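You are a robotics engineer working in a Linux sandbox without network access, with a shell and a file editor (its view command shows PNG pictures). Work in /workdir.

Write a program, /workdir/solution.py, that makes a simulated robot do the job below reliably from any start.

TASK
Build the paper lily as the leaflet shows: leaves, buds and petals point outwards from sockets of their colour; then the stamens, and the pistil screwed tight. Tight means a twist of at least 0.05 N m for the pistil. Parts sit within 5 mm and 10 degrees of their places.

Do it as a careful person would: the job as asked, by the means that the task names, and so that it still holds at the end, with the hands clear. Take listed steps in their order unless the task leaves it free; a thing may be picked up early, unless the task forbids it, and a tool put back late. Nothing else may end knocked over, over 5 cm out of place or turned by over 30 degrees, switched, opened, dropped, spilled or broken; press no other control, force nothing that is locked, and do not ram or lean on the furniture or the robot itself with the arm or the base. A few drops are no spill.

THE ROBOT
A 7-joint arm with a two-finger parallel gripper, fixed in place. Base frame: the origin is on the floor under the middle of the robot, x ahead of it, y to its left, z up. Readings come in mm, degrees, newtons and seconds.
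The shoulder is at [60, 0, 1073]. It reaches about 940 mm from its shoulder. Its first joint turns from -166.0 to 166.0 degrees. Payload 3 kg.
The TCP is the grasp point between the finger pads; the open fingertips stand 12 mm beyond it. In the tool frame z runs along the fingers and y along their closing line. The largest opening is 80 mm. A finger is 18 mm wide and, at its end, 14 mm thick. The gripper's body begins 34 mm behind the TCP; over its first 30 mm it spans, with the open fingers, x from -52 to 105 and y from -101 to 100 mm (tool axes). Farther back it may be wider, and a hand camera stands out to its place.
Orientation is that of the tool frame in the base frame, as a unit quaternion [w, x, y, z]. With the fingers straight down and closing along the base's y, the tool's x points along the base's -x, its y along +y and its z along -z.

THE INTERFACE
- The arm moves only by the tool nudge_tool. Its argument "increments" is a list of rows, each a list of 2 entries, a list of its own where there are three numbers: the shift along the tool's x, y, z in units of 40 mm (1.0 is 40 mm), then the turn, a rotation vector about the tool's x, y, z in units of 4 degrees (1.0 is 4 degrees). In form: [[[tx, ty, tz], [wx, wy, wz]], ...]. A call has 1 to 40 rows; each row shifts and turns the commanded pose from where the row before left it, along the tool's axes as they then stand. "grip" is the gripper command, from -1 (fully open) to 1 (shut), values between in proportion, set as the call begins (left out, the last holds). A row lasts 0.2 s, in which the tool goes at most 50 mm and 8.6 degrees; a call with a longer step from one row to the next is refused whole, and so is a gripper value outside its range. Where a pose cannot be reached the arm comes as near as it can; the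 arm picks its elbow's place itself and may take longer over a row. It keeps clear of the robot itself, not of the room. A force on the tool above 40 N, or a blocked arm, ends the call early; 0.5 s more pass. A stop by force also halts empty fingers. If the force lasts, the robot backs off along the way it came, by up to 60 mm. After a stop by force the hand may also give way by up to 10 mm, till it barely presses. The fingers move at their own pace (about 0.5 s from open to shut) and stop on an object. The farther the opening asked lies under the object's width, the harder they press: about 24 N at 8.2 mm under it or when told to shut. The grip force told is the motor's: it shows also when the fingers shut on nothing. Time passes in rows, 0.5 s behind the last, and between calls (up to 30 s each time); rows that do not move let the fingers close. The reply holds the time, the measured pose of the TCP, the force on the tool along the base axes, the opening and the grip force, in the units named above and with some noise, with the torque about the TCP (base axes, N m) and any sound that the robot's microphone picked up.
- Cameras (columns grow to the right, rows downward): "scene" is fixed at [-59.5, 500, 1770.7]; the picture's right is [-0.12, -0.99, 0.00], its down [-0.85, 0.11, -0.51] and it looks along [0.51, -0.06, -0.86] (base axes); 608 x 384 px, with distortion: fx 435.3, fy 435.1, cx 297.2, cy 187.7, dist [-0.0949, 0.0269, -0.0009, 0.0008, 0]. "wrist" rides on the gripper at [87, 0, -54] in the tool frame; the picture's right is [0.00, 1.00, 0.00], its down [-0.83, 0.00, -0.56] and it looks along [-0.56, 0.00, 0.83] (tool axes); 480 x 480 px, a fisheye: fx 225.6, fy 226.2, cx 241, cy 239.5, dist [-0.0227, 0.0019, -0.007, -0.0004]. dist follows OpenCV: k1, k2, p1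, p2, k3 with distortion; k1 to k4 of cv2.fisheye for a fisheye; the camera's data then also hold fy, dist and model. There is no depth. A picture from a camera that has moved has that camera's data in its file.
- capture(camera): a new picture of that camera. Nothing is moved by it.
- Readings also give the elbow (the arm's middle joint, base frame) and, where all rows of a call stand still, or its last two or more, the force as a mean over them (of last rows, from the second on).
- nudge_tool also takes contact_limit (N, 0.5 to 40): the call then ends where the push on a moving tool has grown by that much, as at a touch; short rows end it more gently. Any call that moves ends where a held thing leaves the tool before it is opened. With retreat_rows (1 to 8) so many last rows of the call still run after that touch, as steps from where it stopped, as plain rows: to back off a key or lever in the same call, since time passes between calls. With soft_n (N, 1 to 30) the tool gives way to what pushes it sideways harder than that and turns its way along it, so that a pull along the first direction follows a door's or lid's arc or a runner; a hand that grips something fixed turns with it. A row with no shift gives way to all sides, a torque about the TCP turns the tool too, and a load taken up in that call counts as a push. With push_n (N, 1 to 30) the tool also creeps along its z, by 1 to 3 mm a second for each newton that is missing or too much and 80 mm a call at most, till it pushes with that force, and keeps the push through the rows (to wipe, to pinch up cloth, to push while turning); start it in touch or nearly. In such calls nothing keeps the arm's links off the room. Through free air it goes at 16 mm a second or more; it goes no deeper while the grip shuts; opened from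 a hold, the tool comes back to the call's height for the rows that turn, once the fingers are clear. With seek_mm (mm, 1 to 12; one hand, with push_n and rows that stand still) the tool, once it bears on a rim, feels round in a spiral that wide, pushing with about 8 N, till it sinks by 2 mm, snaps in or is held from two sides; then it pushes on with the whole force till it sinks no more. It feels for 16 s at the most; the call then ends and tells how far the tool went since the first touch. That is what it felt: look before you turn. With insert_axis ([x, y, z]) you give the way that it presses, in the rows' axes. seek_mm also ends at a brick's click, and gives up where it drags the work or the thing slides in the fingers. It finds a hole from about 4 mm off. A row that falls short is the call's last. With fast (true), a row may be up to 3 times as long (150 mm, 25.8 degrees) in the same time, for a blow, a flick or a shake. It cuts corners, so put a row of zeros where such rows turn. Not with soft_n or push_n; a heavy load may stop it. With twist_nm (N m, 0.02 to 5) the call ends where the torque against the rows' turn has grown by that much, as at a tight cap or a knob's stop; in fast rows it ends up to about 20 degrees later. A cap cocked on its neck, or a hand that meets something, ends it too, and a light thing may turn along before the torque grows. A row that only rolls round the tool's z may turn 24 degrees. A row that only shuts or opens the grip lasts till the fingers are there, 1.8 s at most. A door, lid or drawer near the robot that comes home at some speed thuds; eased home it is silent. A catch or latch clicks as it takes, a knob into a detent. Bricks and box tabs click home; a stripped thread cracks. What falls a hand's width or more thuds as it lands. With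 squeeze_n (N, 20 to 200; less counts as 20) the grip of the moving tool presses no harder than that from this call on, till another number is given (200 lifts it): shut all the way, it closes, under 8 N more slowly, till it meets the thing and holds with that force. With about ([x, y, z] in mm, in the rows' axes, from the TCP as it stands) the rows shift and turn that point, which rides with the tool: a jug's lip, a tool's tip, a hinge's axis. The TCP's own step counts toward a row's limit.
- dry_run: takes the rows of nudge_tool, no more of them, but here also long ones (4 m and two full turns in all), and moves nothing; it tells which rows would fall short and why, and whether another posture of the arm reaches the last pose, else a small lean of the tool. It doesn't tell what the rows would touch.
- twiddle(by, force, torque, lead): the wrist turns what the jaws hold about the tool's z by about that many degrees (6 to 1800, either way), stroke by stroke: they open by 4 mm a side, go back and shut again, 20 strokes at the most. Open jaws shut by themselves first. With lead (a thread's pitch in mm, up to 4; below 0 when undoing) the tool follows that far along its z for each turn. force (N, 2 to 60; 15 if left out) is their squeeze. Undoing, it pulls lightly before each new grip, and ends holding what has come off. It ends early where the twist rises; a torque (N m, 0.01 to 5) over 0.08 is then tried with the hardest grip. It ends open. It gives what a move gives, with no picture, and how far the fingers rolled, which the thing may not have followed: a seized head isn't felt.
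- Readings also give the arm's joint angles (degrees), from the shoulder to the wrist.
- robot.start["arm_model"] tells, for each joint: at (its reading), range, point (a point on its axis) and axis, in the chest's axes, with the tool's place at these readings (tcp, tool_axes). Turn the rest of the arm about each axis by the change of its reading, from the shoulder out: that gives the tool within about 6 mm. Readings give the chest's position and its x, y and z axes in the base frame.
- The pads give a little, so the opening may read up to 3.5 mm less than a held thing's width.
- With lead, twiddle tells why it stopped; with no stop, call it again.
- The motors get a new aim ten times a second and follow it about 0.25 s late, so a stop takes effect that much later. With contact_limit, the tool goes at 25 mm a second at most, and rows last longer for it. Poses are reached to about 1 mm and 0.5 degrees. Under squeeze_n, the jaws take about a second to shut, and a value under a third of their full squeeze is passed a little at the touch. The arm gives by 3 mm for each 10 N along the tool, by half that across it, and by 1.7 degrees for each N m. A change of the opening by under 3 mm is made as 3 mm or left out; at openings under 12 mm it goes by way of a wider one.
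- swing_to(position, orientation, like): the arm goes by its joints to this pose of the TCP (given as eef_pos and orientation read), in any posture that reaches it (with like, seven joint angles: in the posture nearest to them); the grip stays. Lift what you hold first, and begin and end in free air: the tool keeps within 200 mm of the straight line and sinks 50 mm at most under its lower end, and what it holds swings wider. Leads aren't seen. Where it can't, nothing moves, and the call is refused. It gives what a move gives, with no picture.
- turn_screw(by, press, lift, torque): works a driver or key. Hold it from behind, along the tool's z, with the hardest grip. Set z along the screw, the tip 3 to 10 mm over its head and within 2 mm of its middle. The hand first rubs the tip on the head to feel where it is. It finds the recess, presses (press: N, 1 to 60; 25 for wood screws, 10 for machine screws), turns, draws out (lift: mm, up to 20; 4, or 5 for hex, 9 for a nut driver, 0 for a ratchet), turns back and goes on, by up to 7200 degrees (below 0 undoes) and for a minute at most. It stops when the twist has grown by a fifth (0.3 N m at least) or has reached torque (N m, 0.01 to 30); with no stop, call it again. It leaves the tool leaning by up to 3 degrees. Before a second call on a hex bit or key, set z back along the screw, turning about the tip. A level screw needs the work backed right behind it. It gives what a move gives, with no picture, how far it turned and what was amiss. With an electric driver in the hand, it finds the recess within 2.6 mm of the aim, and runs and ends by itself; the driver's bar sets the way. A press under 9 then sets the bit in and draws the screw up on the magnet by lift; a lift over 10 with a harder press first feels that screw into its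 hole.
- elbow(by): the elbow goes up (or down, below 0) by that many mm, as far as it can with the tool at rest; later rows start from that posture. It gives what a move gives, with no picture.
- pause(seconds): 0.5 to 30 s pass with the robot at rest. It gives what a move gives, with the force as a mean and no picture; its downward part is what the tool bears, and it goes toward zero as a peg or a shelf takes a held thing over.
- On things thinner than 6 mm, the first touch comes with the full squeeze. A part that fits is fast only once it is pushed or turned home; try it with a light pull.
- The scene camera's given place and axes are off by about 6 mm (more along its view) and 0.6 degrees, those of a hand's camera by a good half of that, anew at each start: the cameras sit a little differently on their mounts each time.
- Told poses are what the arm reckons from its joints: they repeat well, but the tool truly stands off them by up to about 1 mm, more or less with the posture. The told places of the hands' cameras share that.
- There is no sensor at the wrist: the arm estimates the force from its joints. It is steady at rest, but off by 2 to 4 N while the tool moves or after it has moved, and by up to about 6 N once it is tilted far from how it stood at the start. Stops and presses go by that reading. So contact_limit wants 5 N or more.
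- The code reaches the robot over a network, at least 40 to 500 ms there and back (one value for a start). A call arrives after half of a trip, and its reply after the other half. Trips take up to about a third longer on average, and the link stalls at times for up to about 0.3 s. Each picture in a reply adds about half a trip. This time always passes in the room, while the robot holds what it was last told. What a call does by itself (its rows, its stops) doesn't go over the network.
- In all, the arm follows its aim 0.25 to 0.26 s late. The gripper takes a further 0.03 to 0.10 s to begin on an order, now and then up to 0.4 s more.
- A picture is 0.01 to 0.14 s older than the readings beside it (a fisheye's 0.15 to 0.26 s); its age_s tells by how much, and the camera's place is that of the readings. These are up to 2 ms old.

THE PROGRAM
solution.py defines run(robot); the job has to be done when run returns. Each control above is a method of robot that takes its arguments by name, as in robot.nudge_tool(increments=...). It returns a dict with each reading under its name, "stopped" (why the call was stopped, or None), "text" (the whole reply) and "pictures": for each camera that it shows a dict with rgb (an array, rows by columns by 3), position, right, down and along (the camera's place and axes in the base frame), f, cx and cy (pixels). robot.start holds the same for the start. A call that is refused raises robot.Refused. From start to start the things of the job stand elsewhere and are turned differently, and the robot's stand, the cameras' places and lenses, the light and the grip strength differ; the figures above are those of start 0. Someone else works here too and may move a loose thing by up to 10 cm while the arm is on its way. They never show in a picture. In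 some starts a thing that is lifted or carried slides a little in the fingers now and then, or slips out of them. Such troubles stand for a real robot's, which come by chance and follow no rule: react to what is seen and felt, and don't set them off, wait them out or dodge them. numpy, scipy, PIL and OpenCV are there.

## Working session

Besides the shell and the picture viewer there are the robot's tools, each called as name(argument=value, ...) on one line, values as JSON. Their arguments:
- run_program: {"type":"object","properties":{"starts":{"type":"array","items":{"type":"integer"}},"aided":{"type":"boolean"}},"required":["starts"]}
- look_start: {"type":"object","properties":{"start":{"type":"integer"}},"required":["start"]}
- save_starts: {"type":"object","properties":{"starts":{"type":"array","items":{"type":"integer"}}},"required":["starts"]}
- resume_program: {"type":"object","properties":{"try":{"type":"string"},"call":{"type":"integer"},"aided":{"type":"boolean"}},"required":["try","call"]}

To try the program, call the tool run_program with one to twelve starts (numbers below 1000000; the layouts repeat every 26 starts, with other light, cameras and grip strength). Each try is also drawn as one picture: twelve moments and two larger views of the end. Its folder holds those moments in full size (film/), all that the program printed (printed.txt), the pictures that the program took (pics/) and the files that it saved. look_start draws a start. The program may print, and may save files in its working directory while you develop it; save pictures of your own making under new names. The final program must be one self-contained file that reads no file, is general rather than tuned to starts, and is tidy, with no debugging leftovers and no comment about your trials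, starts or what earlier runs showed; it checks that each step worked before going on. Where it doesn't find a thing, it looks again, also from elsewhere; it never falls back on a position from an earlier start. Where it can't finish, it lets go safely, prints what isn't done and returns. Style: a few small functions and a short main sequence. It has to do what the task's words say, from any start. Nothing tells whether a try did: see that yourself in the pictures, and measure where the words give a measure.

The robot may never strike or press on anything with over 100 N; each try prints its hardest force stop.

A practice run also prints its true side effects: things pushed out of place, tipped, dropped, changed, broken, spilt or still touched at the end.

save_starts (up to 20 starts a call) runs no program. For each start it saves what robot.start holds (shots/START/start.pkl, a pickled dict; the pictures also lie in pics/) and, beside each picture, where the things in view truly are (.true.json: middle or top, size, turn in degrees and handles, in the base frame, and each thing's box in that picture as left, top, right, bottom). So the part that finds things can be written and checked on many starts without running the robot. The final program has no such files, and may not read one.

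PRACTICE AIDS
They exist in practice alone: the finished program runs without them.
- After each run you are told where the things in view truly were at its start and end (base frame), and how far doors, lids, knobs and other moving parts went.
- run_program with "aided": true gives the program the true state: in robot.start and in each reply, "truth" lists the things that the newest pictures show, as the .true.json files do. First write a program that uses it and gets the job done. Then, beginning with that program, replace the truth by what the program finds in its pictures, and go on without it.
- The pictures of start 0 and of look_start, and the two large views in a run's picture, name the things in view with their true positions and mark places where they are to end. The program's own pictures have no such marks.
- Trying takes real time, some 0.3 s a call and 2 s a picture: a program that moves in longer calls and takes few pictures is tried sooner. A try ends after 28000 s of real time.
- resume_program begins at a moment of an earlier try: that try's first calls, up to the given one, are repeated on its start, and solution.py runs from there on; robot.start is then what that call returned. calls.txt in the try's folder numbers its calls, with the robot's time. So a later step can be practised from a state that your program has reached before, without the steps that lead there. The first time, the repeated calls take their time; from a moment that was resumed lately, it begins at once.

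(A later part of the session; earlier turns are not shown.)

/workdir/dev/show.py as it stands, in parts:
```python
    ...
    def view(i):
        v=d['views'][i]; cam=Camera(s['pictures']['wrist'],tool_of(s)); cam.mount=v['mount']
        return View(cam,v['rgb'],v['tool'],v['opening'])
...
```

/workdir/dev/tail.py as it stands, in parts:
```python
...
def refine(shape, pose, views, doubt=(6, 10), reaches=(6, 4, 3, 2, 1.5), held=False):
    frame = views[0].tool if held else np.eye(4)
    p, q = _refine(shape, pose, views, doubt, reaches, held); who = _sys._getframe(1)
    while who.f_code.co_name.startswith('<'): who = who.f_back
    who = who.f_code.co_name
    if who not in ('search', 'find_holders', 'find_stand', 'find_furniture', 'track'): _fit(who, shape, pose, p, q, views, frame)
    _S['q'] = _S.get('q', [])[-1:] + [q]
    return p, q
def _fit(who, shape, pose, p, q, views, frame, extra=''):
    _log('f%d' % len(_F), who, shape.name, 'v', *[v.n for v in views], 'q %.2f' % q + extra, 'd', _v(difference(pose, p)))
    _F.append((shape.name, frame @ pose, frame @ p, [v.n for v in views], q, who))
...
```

```bash
cd /workdir; sed -i "s/'find_furniture', 'track')/'find_furniture', 'track', 'find_swung')/" dev/tail.py
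cat >> dev/tail.py <<'EOF'
_find_swung = find_swung
def find_swung(shape, pose, view):
    p, q = _find_swung(shape, pose, view); _fit('find_swung', shape, pose, p, q, [view], view.tool); return p, q
EOF
W=170 ./lg 041_start84 1040 1091 | grep -v find_swung; cat dev/show.py
```

```text
c1045 f1033 see_held stamen ring v 219 q 0.80 (0.80 0.80) d 0.2 -0.0 -0.1 -0.0 0.1 -0.1
c1046 let_go off -0.1 0.8 1.5 -0.2 0.2 -0.2
c1048 advance === stamen ring m11 cpu129
c1054 f1034 follow flower v 220 221 q 0.63 (0.63 0.63) d 0.1 0.1 0.0 0.0 -0.0 0.2
c1054 f1035 inspect stamen ring v 220 221 q 0.78 (0.78 0.77) d 0.3 0.5 0.2 -0.5 0.0 0.0
c1054 f1036 search stamen ring v 220 221 q 0.79 d 0.1 0.3 -8.9 0.1 -0.1 -86.7
c1054 inspect -> stamen ring 497.4 340.8 853.1 -26.8 -0.2 -0.4 r554 low 113.0
c1054 advance === pistil m12 cpu130
c1061 f1037 follow board v 222 223 q 0.90 (0.90 0.96) d -0.7 0.3 -0.1 -0.0 -0.0 0.1
c1061 f1038 inspect pistil v 222 223 q 0.70 (0.70 0.73) d -1.0 -0.5 -0.3 0.3 0.5 -3.0
c1061 f1039 search pistil v 222 223 q 0.72 d 0.3 0.1 -60.0 -0.2 -0.3 90.8
c1061 inspect -> pistil 592.8 -12.6 747.7 37.2 -0.4 0.1 r532 low 7.6
c1061 carry 0.0 r0l0i stand(497.2 340.4 868.0 93.4 -0.0 -0.0) gap 0.0
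c1066 f1040 pick pistil v 224 q 0.88 d -0.1 -0.3 0.5 -1.1 0.3 2.1
c1066 f1041 pick pistil v 222 223 224 q 0.77 d -0.0 -0.2 0.9 -0.6 -0.0 2.3
c1071 sq25 op 14.9 g26 F -0.5 0.4 0.8 
c1075 f1042 see_held pistil v 225 q 0.82 (0.82 0.85) d -0.3 0.7 -0.1 -0.6 -0.1 -0.1
c1075 take_hold -> held-plan -0.3 1.2 -0.4 -0.9 0.3 0.4
c1075 insert stand(497.2 340.4 868.0 93.4 -0.0 -0.0) gap 0.0
c1079 f1043 see_held pistil v 226 q 0.83 (0.83 0.85) d 0.4 0.2 -0.1 -0.5 0.4 -0.4
c1079 f1044 aim_at flower v 226 q 0.69 (0.69 0.71) d 0.2 -0.0 0.0 -0.0 0.0 -0.1
c1084 f1045 see_held pistil v 227 q 0.71 (0.71 0.72) d 0.2 0.1 -0.0 -0.1 0.2 -0.2
c1084 f1046 aim_at stand v 226 227 q 0.74 d -0.3 0.1 -0.0 -0.0 -0.0 -0.3
c1088 f1047 see_held pistil v 228 q 0.66 (0.66 0.70) d 0.0 -0.1 -0.1 0.0 -0.0 -0.3
c1089 cl6 op 14.9 g26 F 0.2 -0.7 1.5 stopped in row 3
c1089 let_go off 0.4 -0.2 3.1 -0.3 -0.2 0.3
c1091 advance === pistil m12 cpu133
from lib import *
SHP={s.name:s for s in [*MARKS,STAND,HOLDER,BOARD,LEAFLET,EASEL]}; SHP['flower']=STAND
def load(run):
    d=pickle.load(open('/workdir/runs/'+run+'/dump.pkl','rb')); s=d['start']
    def view(i):
        v=d['views'][i]; cam=Camera(s['pictures']['wrist'],tool_of(s)); cam.mount=v['mount']
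        return View(cam,v['rgb'],v['tool'],v['opening'])
    return d,view
def scene_at(d,call):
    n,things,top=[s for s in d['scenes'] if s[0]<=call][-1]
    S=Scene(Joints(d['start'])); S.top=top
    for k,name,p in things:
        if k=='stand': S.stand=Thing(STAND,p)
        else: getattr(S,k).append(Thing(SHP[name],p))
    return S
def sheet(ims,cols,name='tmp/a.png'):
    while len(ims)%cols: ims.append(ims[0]*0)
    cv2.imwrite('/workdir/'+name,np.vstack([np.hstack(ims[i:i+cols]) for i in range(0,len(ims),cols)]))
if __name__=='__main__':
    d,view=load(sys.argv[1]); ims=[]; size=int(os.environ.get('S',330))
    for a in sys.argv[2:]:
        if a[0]=='v': ims.append(cv2.resize(d['views'][int(a[1:])]['rgb'][...,::-1],(size,size),interpolation=cv2.INTER_AREA)); cv2.putText(ims[-1],a,(3,14),0,.5,(0,0,255),1); continue
        f,_,k=a[1:].partition('.'); name,p0,p,vs,q,who=d['fits'][int(f)]
        for i in ([vs[int(k)]] if k else vs):
            ims.append(draw(view(i),[(SHP[name],p)],size,pad=int(os.environ.get('P',24)))); cv2.putText(ims[-1],f'f{f} v{i} {who} {q:.2f}',(3,14),0,.5,(0,0,255),1)
    sheet(ims,min(len(ims),int(os.environ.get('C',4))))
```

```bash
cd /workdir; cat src/p2_vision.py
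```

```text
# ---------------------------------------------------------------- pictures

# Typical values of log(blue / green) and log(red / green) under white light.
HUES = {"table": [(0.11, -0.13), (0.0, -0.13)], "white": [(0, 0), (-0.08, 0.04)],
        "wood": [(-0.2, 0.05), (-0.22, 0.16), (-0.38, 0.2)], "yellow": [(-0.5, 0.03), (-0.7, 0.1)],
        "green": [(-0.55, -0.4), (-0.3, -0.3)], "lime": [(-0.38, -0.13), (-0.22, -0.12)],
        "pink": [(0.11, 0.11), (0.18, 0.35), (0, 0.25)], "red": [(0.22, 0.7), (0, 0.6)],
        "orange": [(-0.42, 0.45), (-0.25, 0.35)]}
# How far each hue speaks for a colour.
COLOURS = {"table": {"table": 1}, "wood": {"wood": 1}, "stone": {"white": 1}, "crimson": {"red": 1},
           "orange": {"orange": 1, "pink": 0.8, "red": 0.6, "wood": 0.3}, "green": {"green": 1, "lime": 0.8}, "lime": {"lime": 1, "green": 0.9, "yellow": 0.4},
           "yellow": {"yellow": 1, "lime": 0.4}, "pink": {"pink": 1, "white": 0.5},
           "red": {"red": 1, "pink": 0.6, "white": 0.35}, "blush": {"pink": 1, "red": -2}}


@lru_cache
def palette(colour):
    """How much each chroma looks like a colour, as a table."""
    chromas = np.moveaxis(np.mgrid[-64:64, -64:64], 0, -1) / 50
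    nearness = {name: sum(np.exp(-((chromas - hue) ** 2).sum(-1) / 0.007) for hue in hues)
                for name, hues in HUES.items()}
    likeness = sum(share * nearness[name] for name, share in COLOURS[colour].items()) / sum(nearness.values())
    return likeness.astype(np.float32)


def lookup(layer, pixels):
    flat = np.float32(pixels).reshape(-1, pixels.shape[-2], 2)
    return cv2.remap(layer, flat, None, cv2.INTER_LINEAR).reshape(pixels.shape[:-1] + layer.shape[2:])


class Camera:
    """The fisheye on the wrist."""
    NEAREST = 21  # it shows nothing that is closer

    def __init__(self, picture, tool):
        self.focus, self.centre = np.array([[picture["f"], picture["fy"]], [picture["cx"], picture["cy"]]])
        self.lens = [*picture["dist"][::-1], 1]
        told = shift(picture["position"])
        told[:3, :3] = Rotation.from_matrix(np.c_[picture["right"], picture["down"], picture["along"]]).as_matrix()
        self.mount = inverse(tool) @ told
        white = np.median(picture["rgb"][420:460, 200:280], axis=(0, 1))  # the gripper's body
        self.gain = np.float32(white[1] / white)
        rows, columns = np.indices(picture["rgb"].shape[:2])
        self.open = np.float32(np.hypot(columns - self.centre[0], rows - self.centre[1]) < self.focus[0])

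    def pixels(self, points):
        """Where points in the camera's frame show."""
        across = np.hypot(points[..., 0], points[..., 1]) + 1e-9
        angle = np.minimum(np.arctan2(across, points[..., 2]), 1.5)
        return points[..., :2] * (angle * np.polyval(self.lens, angle ** 2) / across)[..., None] * self.focus + self.centre

    def outline(self, shape, pose):
        """Points on the borders between a shape's colours: their places on it, normals and colours."""
        pixels = self.pixels(apply(pose, shape.corners))
        fine = (pixels - pixels.min(0) + 4) * 3
        drawing = np.zeros(np.int32(fine.max(0)[::-1] + 13), np.uint8)
        sides, first = [], 0
        for index, piece in enumerate(shape.pieces):
            hull = first + cv2.convexHull(np.float32(fine[first:first + len(piece)]), returnPoints=False)[:, 0]
            cv2.fillConvexPoly(drawing, np.int32(fine[hull] * 16), int(shape.groups[index]), 8, 4)
            sides.append(np.c_[hull, np.roll(hull, -1), np.full(len(hull), index)])
            first += len(piece)
        starts, ends, owners = np.vstack(sides).T
        runs = fine[ends] - fine[starts]
        lengths = np.linalg.norm(runs, axis=1) + 1e-9
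        marks = np.arange(1, lengths.sum(), 5)
        side = np.searchsorted(np.cumsum(lengths), marks)
        share = (1 - (np.cumsum(lengths)[side] - marks) / lengths[side])[:, None]
        normals = runs[side, ::-1] * (1, -1) / lengths[side, None]
        probes = np.int32(fine[starts[side]] + runs[side] * share + np.multiply.outer([-3, -1, 2, 6], normals) + 0.5)
        inside = drawing[probes[..., 1], probes[..., 0]] == shape.groups[owners[side]]
        points = shape.corners[starts[side]] * (1 - share) + shape.corners[ends[side]] * share
        keep = inside[0] & inside[1] & ~inside[2] & ~inside[3] & (apply(pose, points)[:, 2] > self.NEAREST)
        return points[keep], normals[keep], shape.colours[owners[side]][keep]


class View:
    """A picture with the pose of the tool that took it."""

    def __init__(self, camera, rgb, tool, opening):
        self.camera, self.tool, self.opening = camera, tool, opening
        image = rgb * camera.gain
        self.image = np.where(rgb > 250, np.maximum(image, image[..., 1:2]), image)
        logs = np.log(cv2.GaussianBlur(self.image, (0, 0), 0.7) + 12)
        self.chroma = np.uint8(np.clip((logs[..., [2, 0]] - logs[..., 1:2]) * 50 + 64.5, 0, 127))
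        self.layers = {"dark": np.clip((160 - self.image.mean(-1)) / 120, 0, 1)}
        self.unexplained = camera.open.copy()

    @cached_property
    def visible(self):
        mask = self.camera.open.copy()
        self.blot(mask, screen(self.opening), self.tool)
        return mask

    def pose(self, mount=None):
        return self.tool @ (self.camera.mount if mount is None else mount)

    def pixels(self, points):
        return self.camera.pixels(apply(inverse(self.pose()), points))

    def blot(self, mask, pieces, pose):
        """Clears what these pieces cover in a mask."""
        for piece in pieces:
            hull = cv2.convexHull(np.int32(self.pixels(apply(pose, piece)) + 0.5))
            cv2.fillConvexPoly(mask, hull, 0)
            cv2.polylines(mask, [hull], True, 0, 2)

    def behind(self, things, height=0):
        """This view without what some things cover, as far as they lie above a height."""
        view = copy(self)
        view.visible = self.visible.copy()
        for thing in things:
            pieces = [piece for piece in thing.shape.pieces if apply(thing.pose, piece)[:, 2].mean() > height]
            view.blot(view.visible, pieces, thing.pose)
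        return view

    def layer(self, colour):
        if colour not in self.layers:
            self.layers[colour] = palette(colour)[self.chroma[..., 0], self.chroma[..., 1]]
        return self.layers[colour]

    def edges(self, shape, pose, reach):
        """For points on a shape's outline, the edge within reach: points, normals, edge pixels and weights."""
        points, normals, colours = self.camera.outline(shape, pose)
        pixels = self.camera.pixels(apply(pose, points))
        seen = self.camera.open if shape.name == "pads" else self.visible
        keep = lookup(seen, np.r_[pixels, [[0, 0]]])[:-1] > 0.99
        points, normals, colours, pixels = points[keep], normals[keep], colours[keep], pixels[keep]
        if not len(points):
            return points, normals, pixels, np.zeros(0)
        steps = np.arange(-reach - 2.5, reach + 2.6, 0.5)
        lines = pixels[:, None] + normals[:, None] * steps[:, None]
        image, likeness = lookup(self.image, lines), np.zeros(lines.shape[:2])
        for colour in set(colours):
            likeness[colours == colour] = lookup(self.layer(colour), lines[colours == colour])
        slope = np.linalg.norm(image[:, 6:-4] - image[:, 4:-6], axis=2)
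        drop = np.clip((likeness[:, :-10] + likeness[:, 2:-8] - likeness[:, 8:-2] - likeness[:, 10:]) / 1.2, 0.02, 1)
        merit = slope * drop * np.exp(-0.5 * (steps[5:-5] / reach) ** 2)
        rows, best = np.arange(len(points)), merit.argmax(1)
        for _ in range(2):
            best = np.clip(best, 1, slope.shape[1] - 2)
            before, top, after = (slope[rows, best + step] for step in (-1, 0, 1))
            offset = steps[5:-5][best] + np.clip((before - after) / np.minimum(before - 2 * top + after, -1e-6) / 4, -1, 1)
            best = best + np.argmax([before, top, after], 0) - 1
        return points, normals, pixels + normals * offset[:, None], np.clip(merit.max(1) / 10, 0, 1)


# ---------------------------------------------------------------- fitting shapes to pictures

def align(scene, doubt, reaches):
    """Finds the unknowns with which the outlines lie on the edges, and the share of outline that does.

    scene(unknowns) lists (view, shape, pose in the camera); doubt tells how far each unknown may be from 0.
    """
    unknowns = np.zeros(len(doubt))
    for reach in reaches:
        found = [view.edges(shape, pose, reach) for view, shape, pose in scene(unknowns)]
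        sure = np.concatenate([weights for *_, weights in found])
        share = np.concatenate([np.full(len(weights), 25 / max(len(weights), 25)) for *_, weights in found])

        def misses(values):
            return np.concatenate([((view.camera.pixels(apply(pose, points)) - targets) * normals).sum(1)
                                   for (view, _, pose), (points, normals, targets, _) in zip(scene(values), found)])

        miss = misses(unknowns)
        slopes = np.transpose([misses(unknowns + step) - miss for step in np.diag(doubt) / 1000]) * 1000
        change, noise = np.zeros(len(doubt)), 0.25 * reach
        for _ in range(4):
            weighted = slopes.T * sure * share / (noise ** 2 + (miss + slopes @ change) ** 2)
            change = -np.linalg.solve(weighted @ slopes + np.eye(len(doubt)), weighted @ miss + unknowns / doubt)
        unknowns = unknowns + change * doubt
    return unknowns, (sure / (1 + misses(unknowns) ** 4)).sum() / max(len(sure), 30)


def refine(shape, pose, views, doubt=(6, 10), reaches=(6, 4, 3, 2, 1.5), held=False):
    """The pose near a given one that fits the views best, and how well it does.

    A held part's pose is in the tool frame, and it turns about the pads.
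    """
    pivot = shift(7 * Z if held else pose[:3, 3])

    def moved(twist):
        return twisted(pivot, twist) @ inverse(pivot) @ pose

    def scene(twist):
        return [(view, shape, inverse(view.camera.mount if held else view.pose()) @ moved(twist)) for view in views]
    twist, quality = align(scene, np.repeat(doubt, 6 // len(doubt)), reaches)
    return moved(twist), quality


def track(shape, pose, views, doubt, held=False):
    """The fit close to a known pose, unless one farther off is clearly better."""
    near = refine(shape, pose, views, doubt, (5, 3, 2, 1.5), held)
    far = refine(shape, pose, views, np.multiply(doubt, 6), (16, 12, 8, 5, 3, 2, 1.5), held)
    return far if far[1] > max(1.3 * near[1], 0.4) else near


def calibrate(camera, views, stand=None):
    """Finds how the camera really sits, from the pads and, if given, from the stand."""
    mount = camera.mount

    def scene(unknowns):
        moved = twisted(mount, unknowns[:6])
        seen = [(view, pads(view.opening), inverse(moved)) for view in views[:3]]
        return seen + [(view, STAND, inverse(view.pose(moved)) @ twisted(stand.pose, unknowns[6:]))
                       for view in views if stand]
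    reaches = (5, 3, 2, 1.5, 1.5) if stand else (16, 12, 8, 5, 3, 2, 1.5)
    unknowns, _ = align(scene, np.r_[4, 4, 4, 0.4, 0.4, 0.4, 4, 4, 1, 0.2, 0.2, 5], reaches)
    camera.mount = twisted(mount, unknowns[:6])
    if stand:
        stand.pose = twisted(stand.pose, unknowns[6:])


def agreement(shape, poses, views):
    """For many poses, the share of a shape that shows in its own colours, less the share that does not."""
    points, normals, colours = shape.probes
    total = 0
    for view in views:
        local = inverse(view.pose()) @ poses
        spots = points @ local[:, :3, :3].transpose(0, 2, 1) + local[:, None, :3, 3]
        pixels = view.camera.pixels(spots)
        facing = abs(np.einsum("pnd,pd->pn", normals @ local[:, :3, :3].transpose(0, 2, 1), spots[:, 0]))
        area = facing / np.linalg.norm(spots[:, :1], axis=2) * lookup(view.visible, pixels)
        for colour in set(colours):
            own = colours == colour
            total += (area[:, own] * (2 * lookup(view.layer(colour), pixels[:, own]) - 0.8)).sum(1)
    return total / len(views)


# What gives each part away: a patch's place on it, colour and size, and the heights at which it may be.
MARKS = {RED: ((50, 0, 22), "crimson", 12, (12, 24, 40)), PINK: ((50, 0, 18), "blush", 12, (12, 24, 40)),
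         LEAF: ((54, 0, 18), "green", 12, (12, 24, 40)), BUD: ((55, 0, 24), "yellow", 8, (9, 20, 32, 45)),
         PISTIL: ((0, 0, 60), "lime", 3, (8, 17, 60, 70)), STAMENS: ((0, 0, 9), "lime", 3, (9, 18))}


def absurdity(shape, pose):
    """How much it speaks against a fit that it lies in the table."""
    return max(0, TABLE - 5 - apply(pose, shape.corners)[:, 2].min()) / 20


def search(shape, spot, views):
    """The best pose of a part whose mark lies about a spot, in any attitude, and how well it fits."""
    random, from_mark = np.random.default_rng(0), shift(np.negative(MARKS[shape][0]))
    attitudes = list(product(range(0, 360, 15), (-15, 15), range(0, 360, 30)))
    poses = np.tile(shift(spot), (len(attitudes), 1, 1))
    poses[:, :3, :3] = Rotation.from_euler("ZYX", attitudes, degrees=True).as_matrix()
    poses = poses[np.argsort(-agreement(shape, poses @ from_mark, views))[:40]]
    for size in np.geomspace(1, 0.2, 9):
        trials = np.repeat(poses, 12, 0)
        noise = random.normal(size=(len(trials), 6)) * size * (np.arange(len(trials)) % 12 > 0)[:, None]
        trials[:, :3, :3] = Rotation.from_rotvec(noise[:, 3:] * 0.2).as_matrix() @ trials[:, :3, :3]
        trials[:, :3, 3] += noise[:, :3] * 4
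        scores = agreement(shape, trials @ from_mark, views).reshape(-1, 12)
        poses = trials.reshape(-1, 12, 4, 4)[np.arange(len(scores)), scores.argmax(1)]
    starts = []
    for pose in poses[np.argsort(-scores.max(1))]:
        if len(starts) < 5 and all(apart(pose, other)[1] > 20 for other in starts):
            starts.append(pose)
    if shape in (STAMENS, PISTIL):
        starts += [shift(spot) @ turn(Z, yaw) for yaw in (0, 20, 40)]
    poses, qualities = zip(*(refine(shape, pose @ from_mark, views, reaches=(4, 3, 2, 1.5)) for pose in starts))
    qualities = np.subtract(qualities, [absurdity(shape, pose) for pose in poses])
    best = np.argmax(qualities + agreement(shape, np.array(poses), views))
    return poses[best], qualities[best]


# ---------------------------------------------------------------- the table from above

CELL = 4
FLOOR_PLAN = np.moveaxis(np.mgrid[-200:1150:CELL, -450:1100:CELL, 0:1][..., 0], 0, -1).astype(float)


def plan_view(views, height, *colours):
    """Maps of how much the views agree on each colour at a height above the table."""
    totals, weights = 0, 1e-12
    for view in views:
        points = apply(inverse(view.pose()), FLOOR_PLAN + (TABLE + height) * Z)
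        pixels = view.camera.pixels(points)
        weight = lookup(view.visible, pixels) / (points ** 2).sum(-1) ** 1.5
        totals = totals + weight * [lookup(view.layer(colour) * view.unexplained, pixels) for colour in colours]
        weights = weights + weight
    return totals / weights


def cell_of(points):
    cells = np.int32((points - FLOOR_PLAN[0, 0])[..., :2] / CELL + 0.5)
    return tuple(np.clip(cells, 0, np.subtract(FLOOR_PLAN.shape[:2], 1)).T)


def footprint(points, margin):
    """The cells under the hull of some points, widened by a margin."""
    cells = np.zeros(FLOOR_PLAN.shape[:2], np.uint8)
    cv2.fillConvexPoly(cells, cv2.convexHull(np.int32((points - FLOOR_PLAN[0, 0])[:, 1::-1] / CELL + 0.5)), 1)
    if margin < 0:
        return ndimage.distance_transform_edt(cells) * CELL > -margin
    return ndimage.distance_transform_edt(1 - cells) * CELL <= margin


def peak(values):
    return np.unravel_index(values.argmax(), values.shape)


def scan(shape, contrast, yaws):
    """The flat pose in which a shape's rim has most contrast inside and least outside."""
    best, centre = [], np.array([70, 70])
    for yaw in yaws:
        corners = apply(turn(Z, yaw), shape.corners) + FLOOR_PLAN[tuple(centre)]
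        inner, body, outer = (1.0 * footprint(corners, margin)[:141, :141] for margin in (-16, 0, 16))
        scores = cv2.filter2D(contrast, -1, 2 * body - inner - outer, borderType=cv2.BORDER_CONSTANT)
        best.append((scores.max(), yaw, peak(scores)))
    _, yaw, cell = max(best)
    return shift(FLOOR_PLAN[cell] + TABLE * Z) @ turn(Z, yaw)


def nearest(views, spot, count=4):
    """The views that show a spot best."""
    def remoteness(view):
        hidden = 1 - lookup(view.visible, view.pixels(spot + box((-25, -25, 0), (25, 25, 0)))).mean()
        return np.linalg.norm(view.pose()[:3, 3] - spot) + 500 * hidden
    return sorted(views, key=remoteness)[:count]


def find_furniture(views):
    """The table top as a map, the leaflet and the boards."""
    table, white = plan_view(views, 0, "table", "stone")
    labels, _ = ndimage.label(ndimage.binary_opening(table > 0.6, iterations=3))
    top = footprint(FLOOR_PLAN[labels == np.bincount(labels[labels > 0]).argmax()], 0)
    leaflet, boards = Thing(EASEL, scan(LEAFLET, (white - table) * top, range(0, 180, 3))), []
    table, wood = plan_view(views, 10, "table", "wood")
    for _ in range(2):
        pose = scan(BOARD, (wood - table) * top, range(0, 180, 3))
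        boards.append(Thing(BOARD, refine(BOARD, pose, nearest(views, pose[:3, 3]), FLAT)[0]))
        wood[footprint(boards[-1].skin, 0)] = 0
    return top, leaflet, boards


def find_stand(flower, views, area):
    """The pose of the stand, with all that is mounted on it, and how well it fits."""
    table, wood = plan_view(views, 22, "table", "wood")
    pose = scan(STAND, (1 - 2 * table - wood) * area, [0])
    close = nearest(views, pose[:3, 3])
    fits = [refine(flower, pose @ turn(Z, yaw), close, (4, 4, 1, 0.1, 0.1, 15)) for yaw in range(0, 360, 30)]
    return max(fits, key=lambda fit: fit[1])


def find_holders(views, board):
    """The empty wooden sockets on a board, by their dark holes."""
    dark = plan_view(views, 20, "dark")[0]
    contrast = (dark - ndimage.median_filter(dark, 7)) * footprint(board.skin, -14)
    peaks = (contrast == ndimage.maximum_filter(contrast, 7)) & (contrast > 0.22)
    fits = [refine(HOLDER, placed(board.pose, spot + (TABLE + 24.1) * Z), nearest(views, spot + TABLE * Z),
                   (3, 3, 0.5, 0.01, 0.01, 0.01), (3, 2, 1.5)) for spot in FLOOR_PLAN[peaks]]
    return [Thing(HOLDER, pose) for pose, quality in fits if quality > 0.24]


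def find_parts(shape, count, views, area, heights, known):
    """Up to so many more parts of one shape, with their marks at about these heights within an area of the map."""
    _, colour, size, _ = MARKS[shape]
    votes = np.array([ndimage.gaussian_filter(plan_view(views, height, colour)[0] * area, size / CELL)
                      for height in heights])
    fits = []
    for _ in range(count + 4):
        level, *cell = peak(votes)
        if votes[level][tuple(cell)] < 0.08 or sum(quality > 0.75 for _, quality in fits) == count:
            break
        spot = FLOOR_PLAN[tuple(cell)] + (TABLE + heights[level]) * Z
        pose, quality = search(shape, spot, nearest(views, spot))
        votes[:, footprint(spot[None], 2 * size + 8)] = 0
        if quality > 0.25:
            fits.append((pose, quality))
        if quality > 0.5:
            votes[:, footprint(apply(pose, shape.corners), 8)] = 0
    parts = []
    for pose, _ in sorted(fits, key=lambda fit: -fit[1]):
        found = Thing(shape, pose)
        if len(parts) < count and all(np.linalg.norm(found.middle - part.middle) > 20 for part in parts + known):
            parts.append(found)
    for view, part in product(views, parts):
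        view.blot(view.unexplained, shape.pieces, part.pose)
    return parts
```

```bash
cd /workdir; S=400 P=60 C=4 ./py dev/show.py 041_start84 f1046 f1047 f1049 f1050 v231
```

```text
(no output)
```

View /workdir/tmp/a.png

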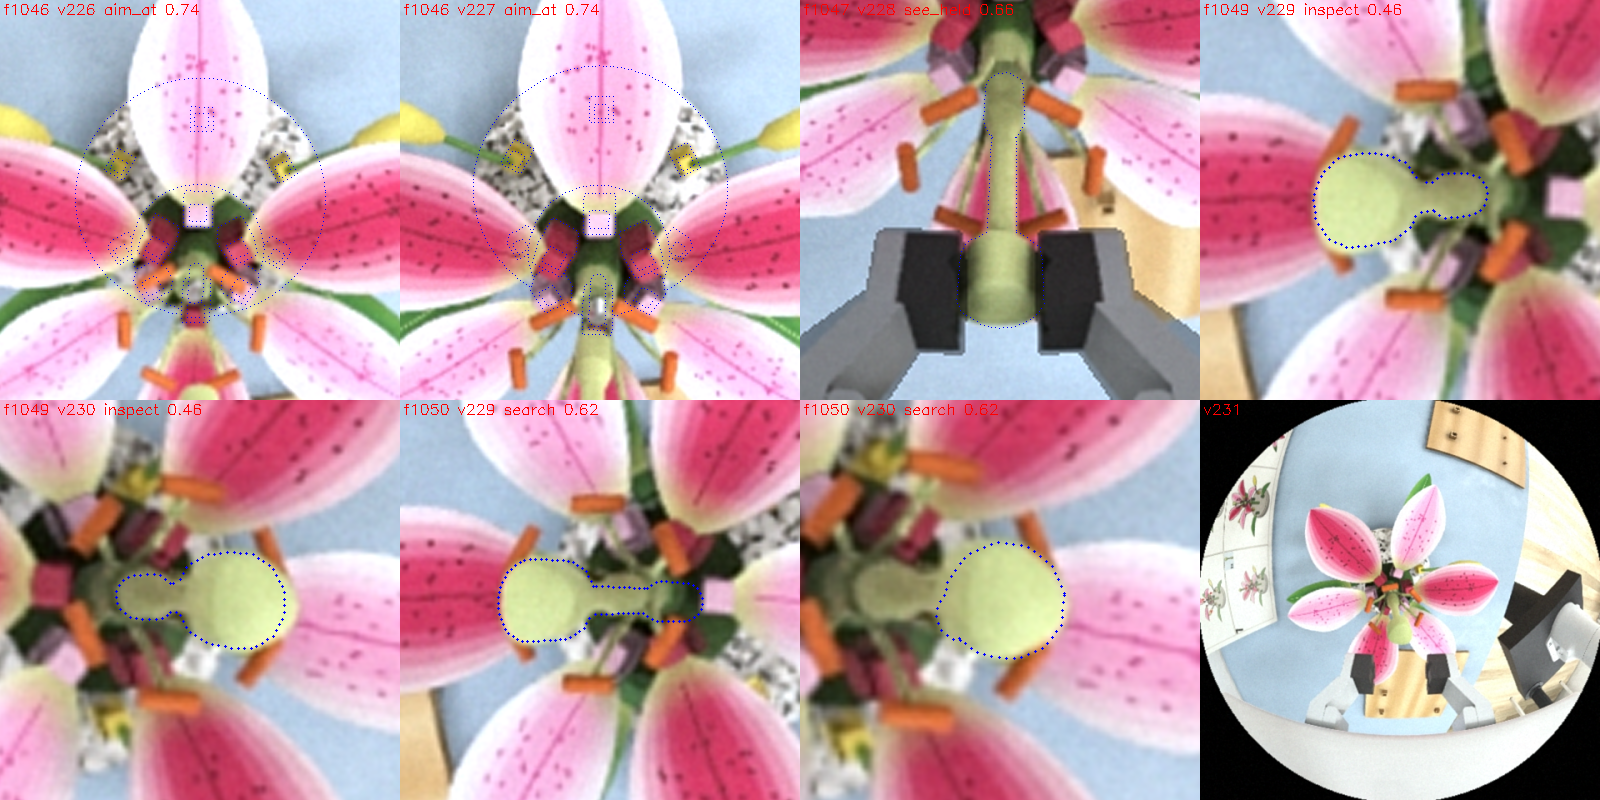

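```bash
cd /workdir; S=400 P=50 C=4 ./py dev/show.py 041_start81 f355 f357 f360.2 f363.0 f366.2 v71; ./sm 041_start83 624 1070 | grep -v find_sw | head -70
```

```text
c624 pink m6 cpu102
c633 @pink 137 456 764 -134 4.2 1.0 r429 low 10
c633 carry 4.1 r0l18i stand(540 310 849 96 -0.1 -0.1) gap 5.6
c648 held-plan -0.8 -0.1 -0.5 0.3 -3.4 0.1
c648 insert stand(540 310 849 96 -0.1 -0.1) gap 5.8
c673 let_go off 0.4 0.2 5.6 -0.1 -0.2 0.2
c675 pink m6 cpu104
c681 @pink 540 310 849 95 3.7 -1.3 r592 low 95
c681 pink m7 cpu105
c688 @pink 363 695 754 -169 20 0.2 r734 low 0
c688 carry 4.2 r0l12i stand(526 276 849 -143 0.1 0) gap 5.8
c702 held-plan -0.2 0 -0.4 -0.1 -4.2 0
c702 insert stand(526 276 849 -143 0.1 0) gap 6.1
c731 let_go off -0.5 -0.1 5.9 0 -3.0 0.1
c733 pink m7 cpu107
c739 @pink 525 276 849 -144 3.9 0.7 r499 low 95
c739 red m8 cpu107
c747 @red 422 507 752 54 19 -43 r667 low -0.4
c747 carry 14 r26l0i holde(347 453 762 -134 0 0) gap 1.4
c763 held-plan 0.1 -0.2 0.5 -0.3 0 -0.1
c763 insert holde(347 453 762 -134 0 0) gap 2.8
c776 let_go off 0 0.2 3.0 0.6 1.0 0.8
c778 red m8 cpu112
c784 @red 346 452 764 -134 2.5 0.4 r494 low 10
c784 carry 0.6 r0l0i stand(526 297 855 156 0 -0.1) gap 0.9
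c799 held-plan -0.8 -0.1 -0.7 -0.3 -1.6 0.4
c799 insert stand(526 297 855 156 0 -0.1) gap 1.1
c808 cl9 op 8.3 g31 F -0.8 1.0 0.3 stopped in row 9
c819 insert stand(544 271 855 -84 0.1 0.1) gap 0
c832 cl9 op 8.3 g30 F -0.7 0.8 0.5 stopped in row 11
c846 lay table1(91 606 753 -127 24 0)
c855 let_go off -0.1 0.1 0.3 0.1 -0.4 0.2
c857 red m8 cpu118
c863 @red 176 683 752 164 20 41 r713 low -0.8
c863 carry 13 r-26l0i holde(241 558 762 44 0 0) gap 0.4
c879 held-plan -0.5 -0.1 -0.3 -0.3 -0.3 -2.3
c879 insert holde(241 558 762 44 0 0) gap 3.7
c902 cl9 op 9.7 g23 F -0.1 0.9 2.9 stopped in row 8
c914 cl9 op 8.3 g31 F -0.3 -0.4 1.2 stopped in row 7
c926 insert stand(544 270 855 -83 0.1 0.1) gap 0
c927 swing_over 
c929 swing_to {} op 7.9 g24 F 1.0 0 -0.8 
c941 cl9 op 7.9 g24 F -0.9 1.3 1.6 stopped in row 10
c954 cl9 op 7.9 g24 F -0.8 -0.5 1.2 stopped in row 10
c966 cl9 op 7.9 g24 F 0.2 -0.3 0.8 stopped in row 10
c977 cl9 op 7.9 g24 F -1.3 -0.7 -0.4 stopped in row 10
c989 cl9 op 7.9 g24 F 0.1 -0.3 0.9 stopped in row 11
c1020 cl9 op 7.9 g23 F -0.1 1.3 1.2 stopped in row 11
c1033 insert stand(556 299 855 36 -0.1 0) gap 0.2
c1061 let_go off 1.9 0.1 2.1 0.1 -0.8 0
c1063 red m8 cpu131
c1069 @red 557 299 855 35 2.4 0.3 r622 low 101
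c1069 red m9 cpu132
c1070 swing_over 
```

View /workdir/tmp/a.png

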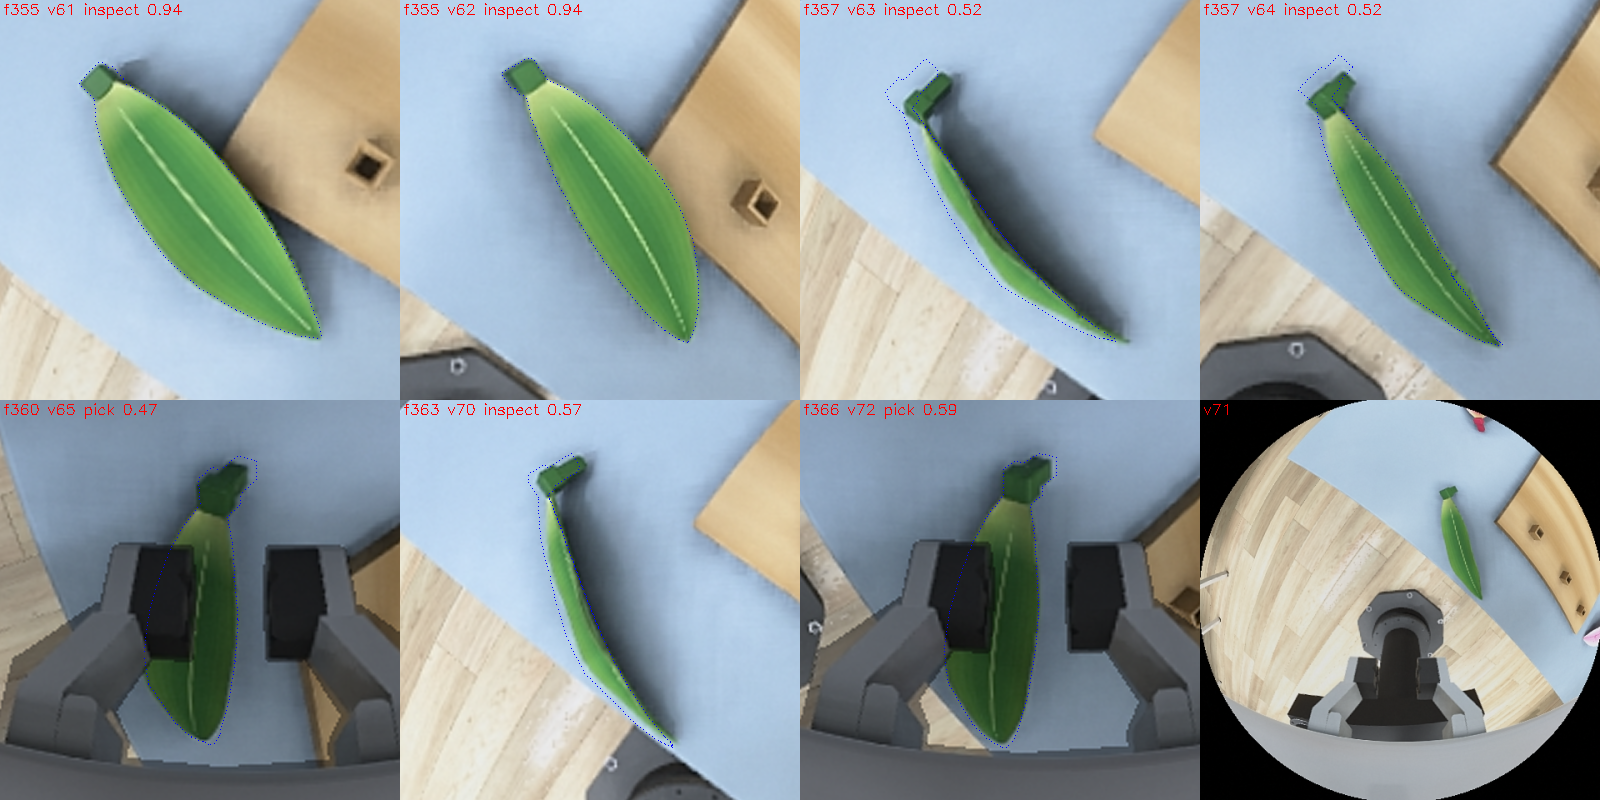

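```bash
cd /workdir; cat dev/why.py; ./py dev/why.py 041_start81 301
```

```text
# why.py run call : plan for the part inspected last
from show import *
from tplan import desc
d,view=load(sys.argv[1]); c=int(sys.argv[2]); S=scene_at(d,c); S.joints=Joints(d['start'])
tool=[v for v in d['views'] if v['call']<=c][-1]['tool']; p=min(S.loose,key=lambda p:np.linalg.norm(p.middle-(tool@view(0).camera.mount)[:3,3]+(0,0,160)))
if len(sys.argv)>3: p=min(S.loose,key=lambda p:np.linalg.norm(p.pose[:2,3]-np.array(sys.argv[3:5],float)))
print(p.shape.name,eul(p.pose)); src=S.source(p)
ok=[g for g in grips(p.shape) if src.take(g)<np.inf]; re=[g for g in ok if src.effort(g)<99]
print('take',len(ok),[desc(g,p.shape) for g in ok[:14]]); print('reach',len(re),[desc(g,p.shape) for g in re[:14]])
R=list(S.rests(p)); print('spots',[s[:2] for s in S.spots(S.cloud(p))],'rests',len(R))
for g in re[:4]: print(desc(g,p.shape),sorted((round(float(s.put(g)),1),s.cost,round(float(s.effort(g)),1)) for s in R)[:3],[(round(float(s.put(g)),1),round(float(s.effort(g)),1)) for s in S.seats(p)])
leaf [113.4 536.  754.2 -61.4  16.8   0.5]
take 0 []
reach 0 []
spots [array([ 60., 606.]), array([120., 550.]), array([228., 778.])] rests 56
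```

```bash
cd /workdir; W=150 ./lg 041_start83 796 846 | grep -v find_sw | sed 's/ petal//'; grep -c find_swung runs/041_start83/log.txt
```

```text
c799 f924 see_held red v 165 q 0.85 (0.85 0.76) d -0.8 -0.1 -0.7 -0.3 -1.7 0.4
c799 f925 board_stayed board v 164 q 0.75 d -0.3 -1.2 -0.0 -0.0 -0.0 0.1
c799 f926 board_stayed board v 165 q 0.93 d -0.8 -1.3 -0.1 -0.0 -0.0 -0.0
c799 take_hold -> held-plan -0.8 -0.1 -0.7 -0.3 -1.6 0.4
c799 insert stand(526.6 297.0 855.8 156.0 0.0 -0.1) gap 1.1
c802 f927 see_held red v 166 q 0.84 (0.84 1.00) d -0.2 -0.0 0.1 0.1 -0.2 -0.0
c802 f928 aim_at flower v 166 q 0.69 (0.69 0.70) d -0.2 -0.4 0.0 -0.0 -0.0 0.1
c806 f929 see_held red v 167 q 0.83 (0.56 0.83) d -1.5 -0.2 0.9 -0.6 -16.1 0.4
c806 f930 aim_at stand v 166 167 q 0.62 d -0.7 0.1 -0.1 -0.0 -0.0 -0.1
c808 cl9 op 8.3 g31 F -0.8 1.0 0.3 stopped in row 9
c810 f931 see_held red v 168 q 0.02 (0.02 0.14) d 0.2 0.0 0.3 -0.0 0.5 -0.0
c814 f978 see_held red v 169 q 0.96 (0.60 0.96) d -0.9 0.0 1.1 0.7 16.2 -0.8
c814 f979 aim_at flower v 169 q 0.72 (0.72 0.72) d 0.5 -0.4 0.0 -0.0 0.0 0.1
c818 f980 see_held red v 170 q 0.70 (0.70 0.84) d -0.1 -0.0 0.1 0.3 0.9 -0.1
c818 f981 aim_at stand v 169 170 q 0.65 d -0.4 0.2 -0.1 -0.0 -0.0 -0.2
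c819 insert stand(544.9 271.8 855.8 -84.0 0.1 0.1) gap 0.0
c823 f982 see_held red v 171 q 0.82 (0.82 0.96) d -0.0 0.0 0.1 0.2 0.2 -0.2
c823 f983 aim_at flower v 171 q 0.69 (0.69 0.69) d 0.0 0.2 0.0 0.0 -0.0 0.3
c828 f984 see_held red v 172 q 0.61 (0.61 0.64) d -0.0 -0.1 0.1 -0.2 0.4 0.3
c828 f985 aim_at stand v 171 172 q 0.65 d 0.0 -0.5 -0.2 0.0 -0.0 -0.1
c832 cl9 op 8.3 g30 F -0.7 0.8 0.5 stopped in row 11
c834 f986 see_held red v 173 q 0.14 (0.14 0.22) d -0.1 0.2 -0.1 0.0 0.1 -0.3
c838 f1033 see_held red v 174 q 0.87 (0.50 0.87) d -10.9 -0.2 -1.2 0.3 6.8 0.5
c838 f1034 aim_at flower v 174 q 0.55 (0.55 0.56) d -0.3 0.1 0.0 0.0 0.0 0.2
c845 f1035 see_held red v 175 q 0.45 (0.11 0.45) d 1.6 0.9 2.5 -1.2 3.9 -1.4
c845 f1036 aim_at stand v 174 175 q 0.28 d 0.0 -0.2 -0.0 -0.0 0.0 -0.1
c846 lay table1(91.8 606.7 753.9 -127.4 24.0 0.0)
1334
```

```bash
cd /workdir; S=400 P=30 C=4 ./py dev/show.py 041_start83 f927 f929 f931 f978 f984 f986 f1033 f1035
```

```text
(no output)
```

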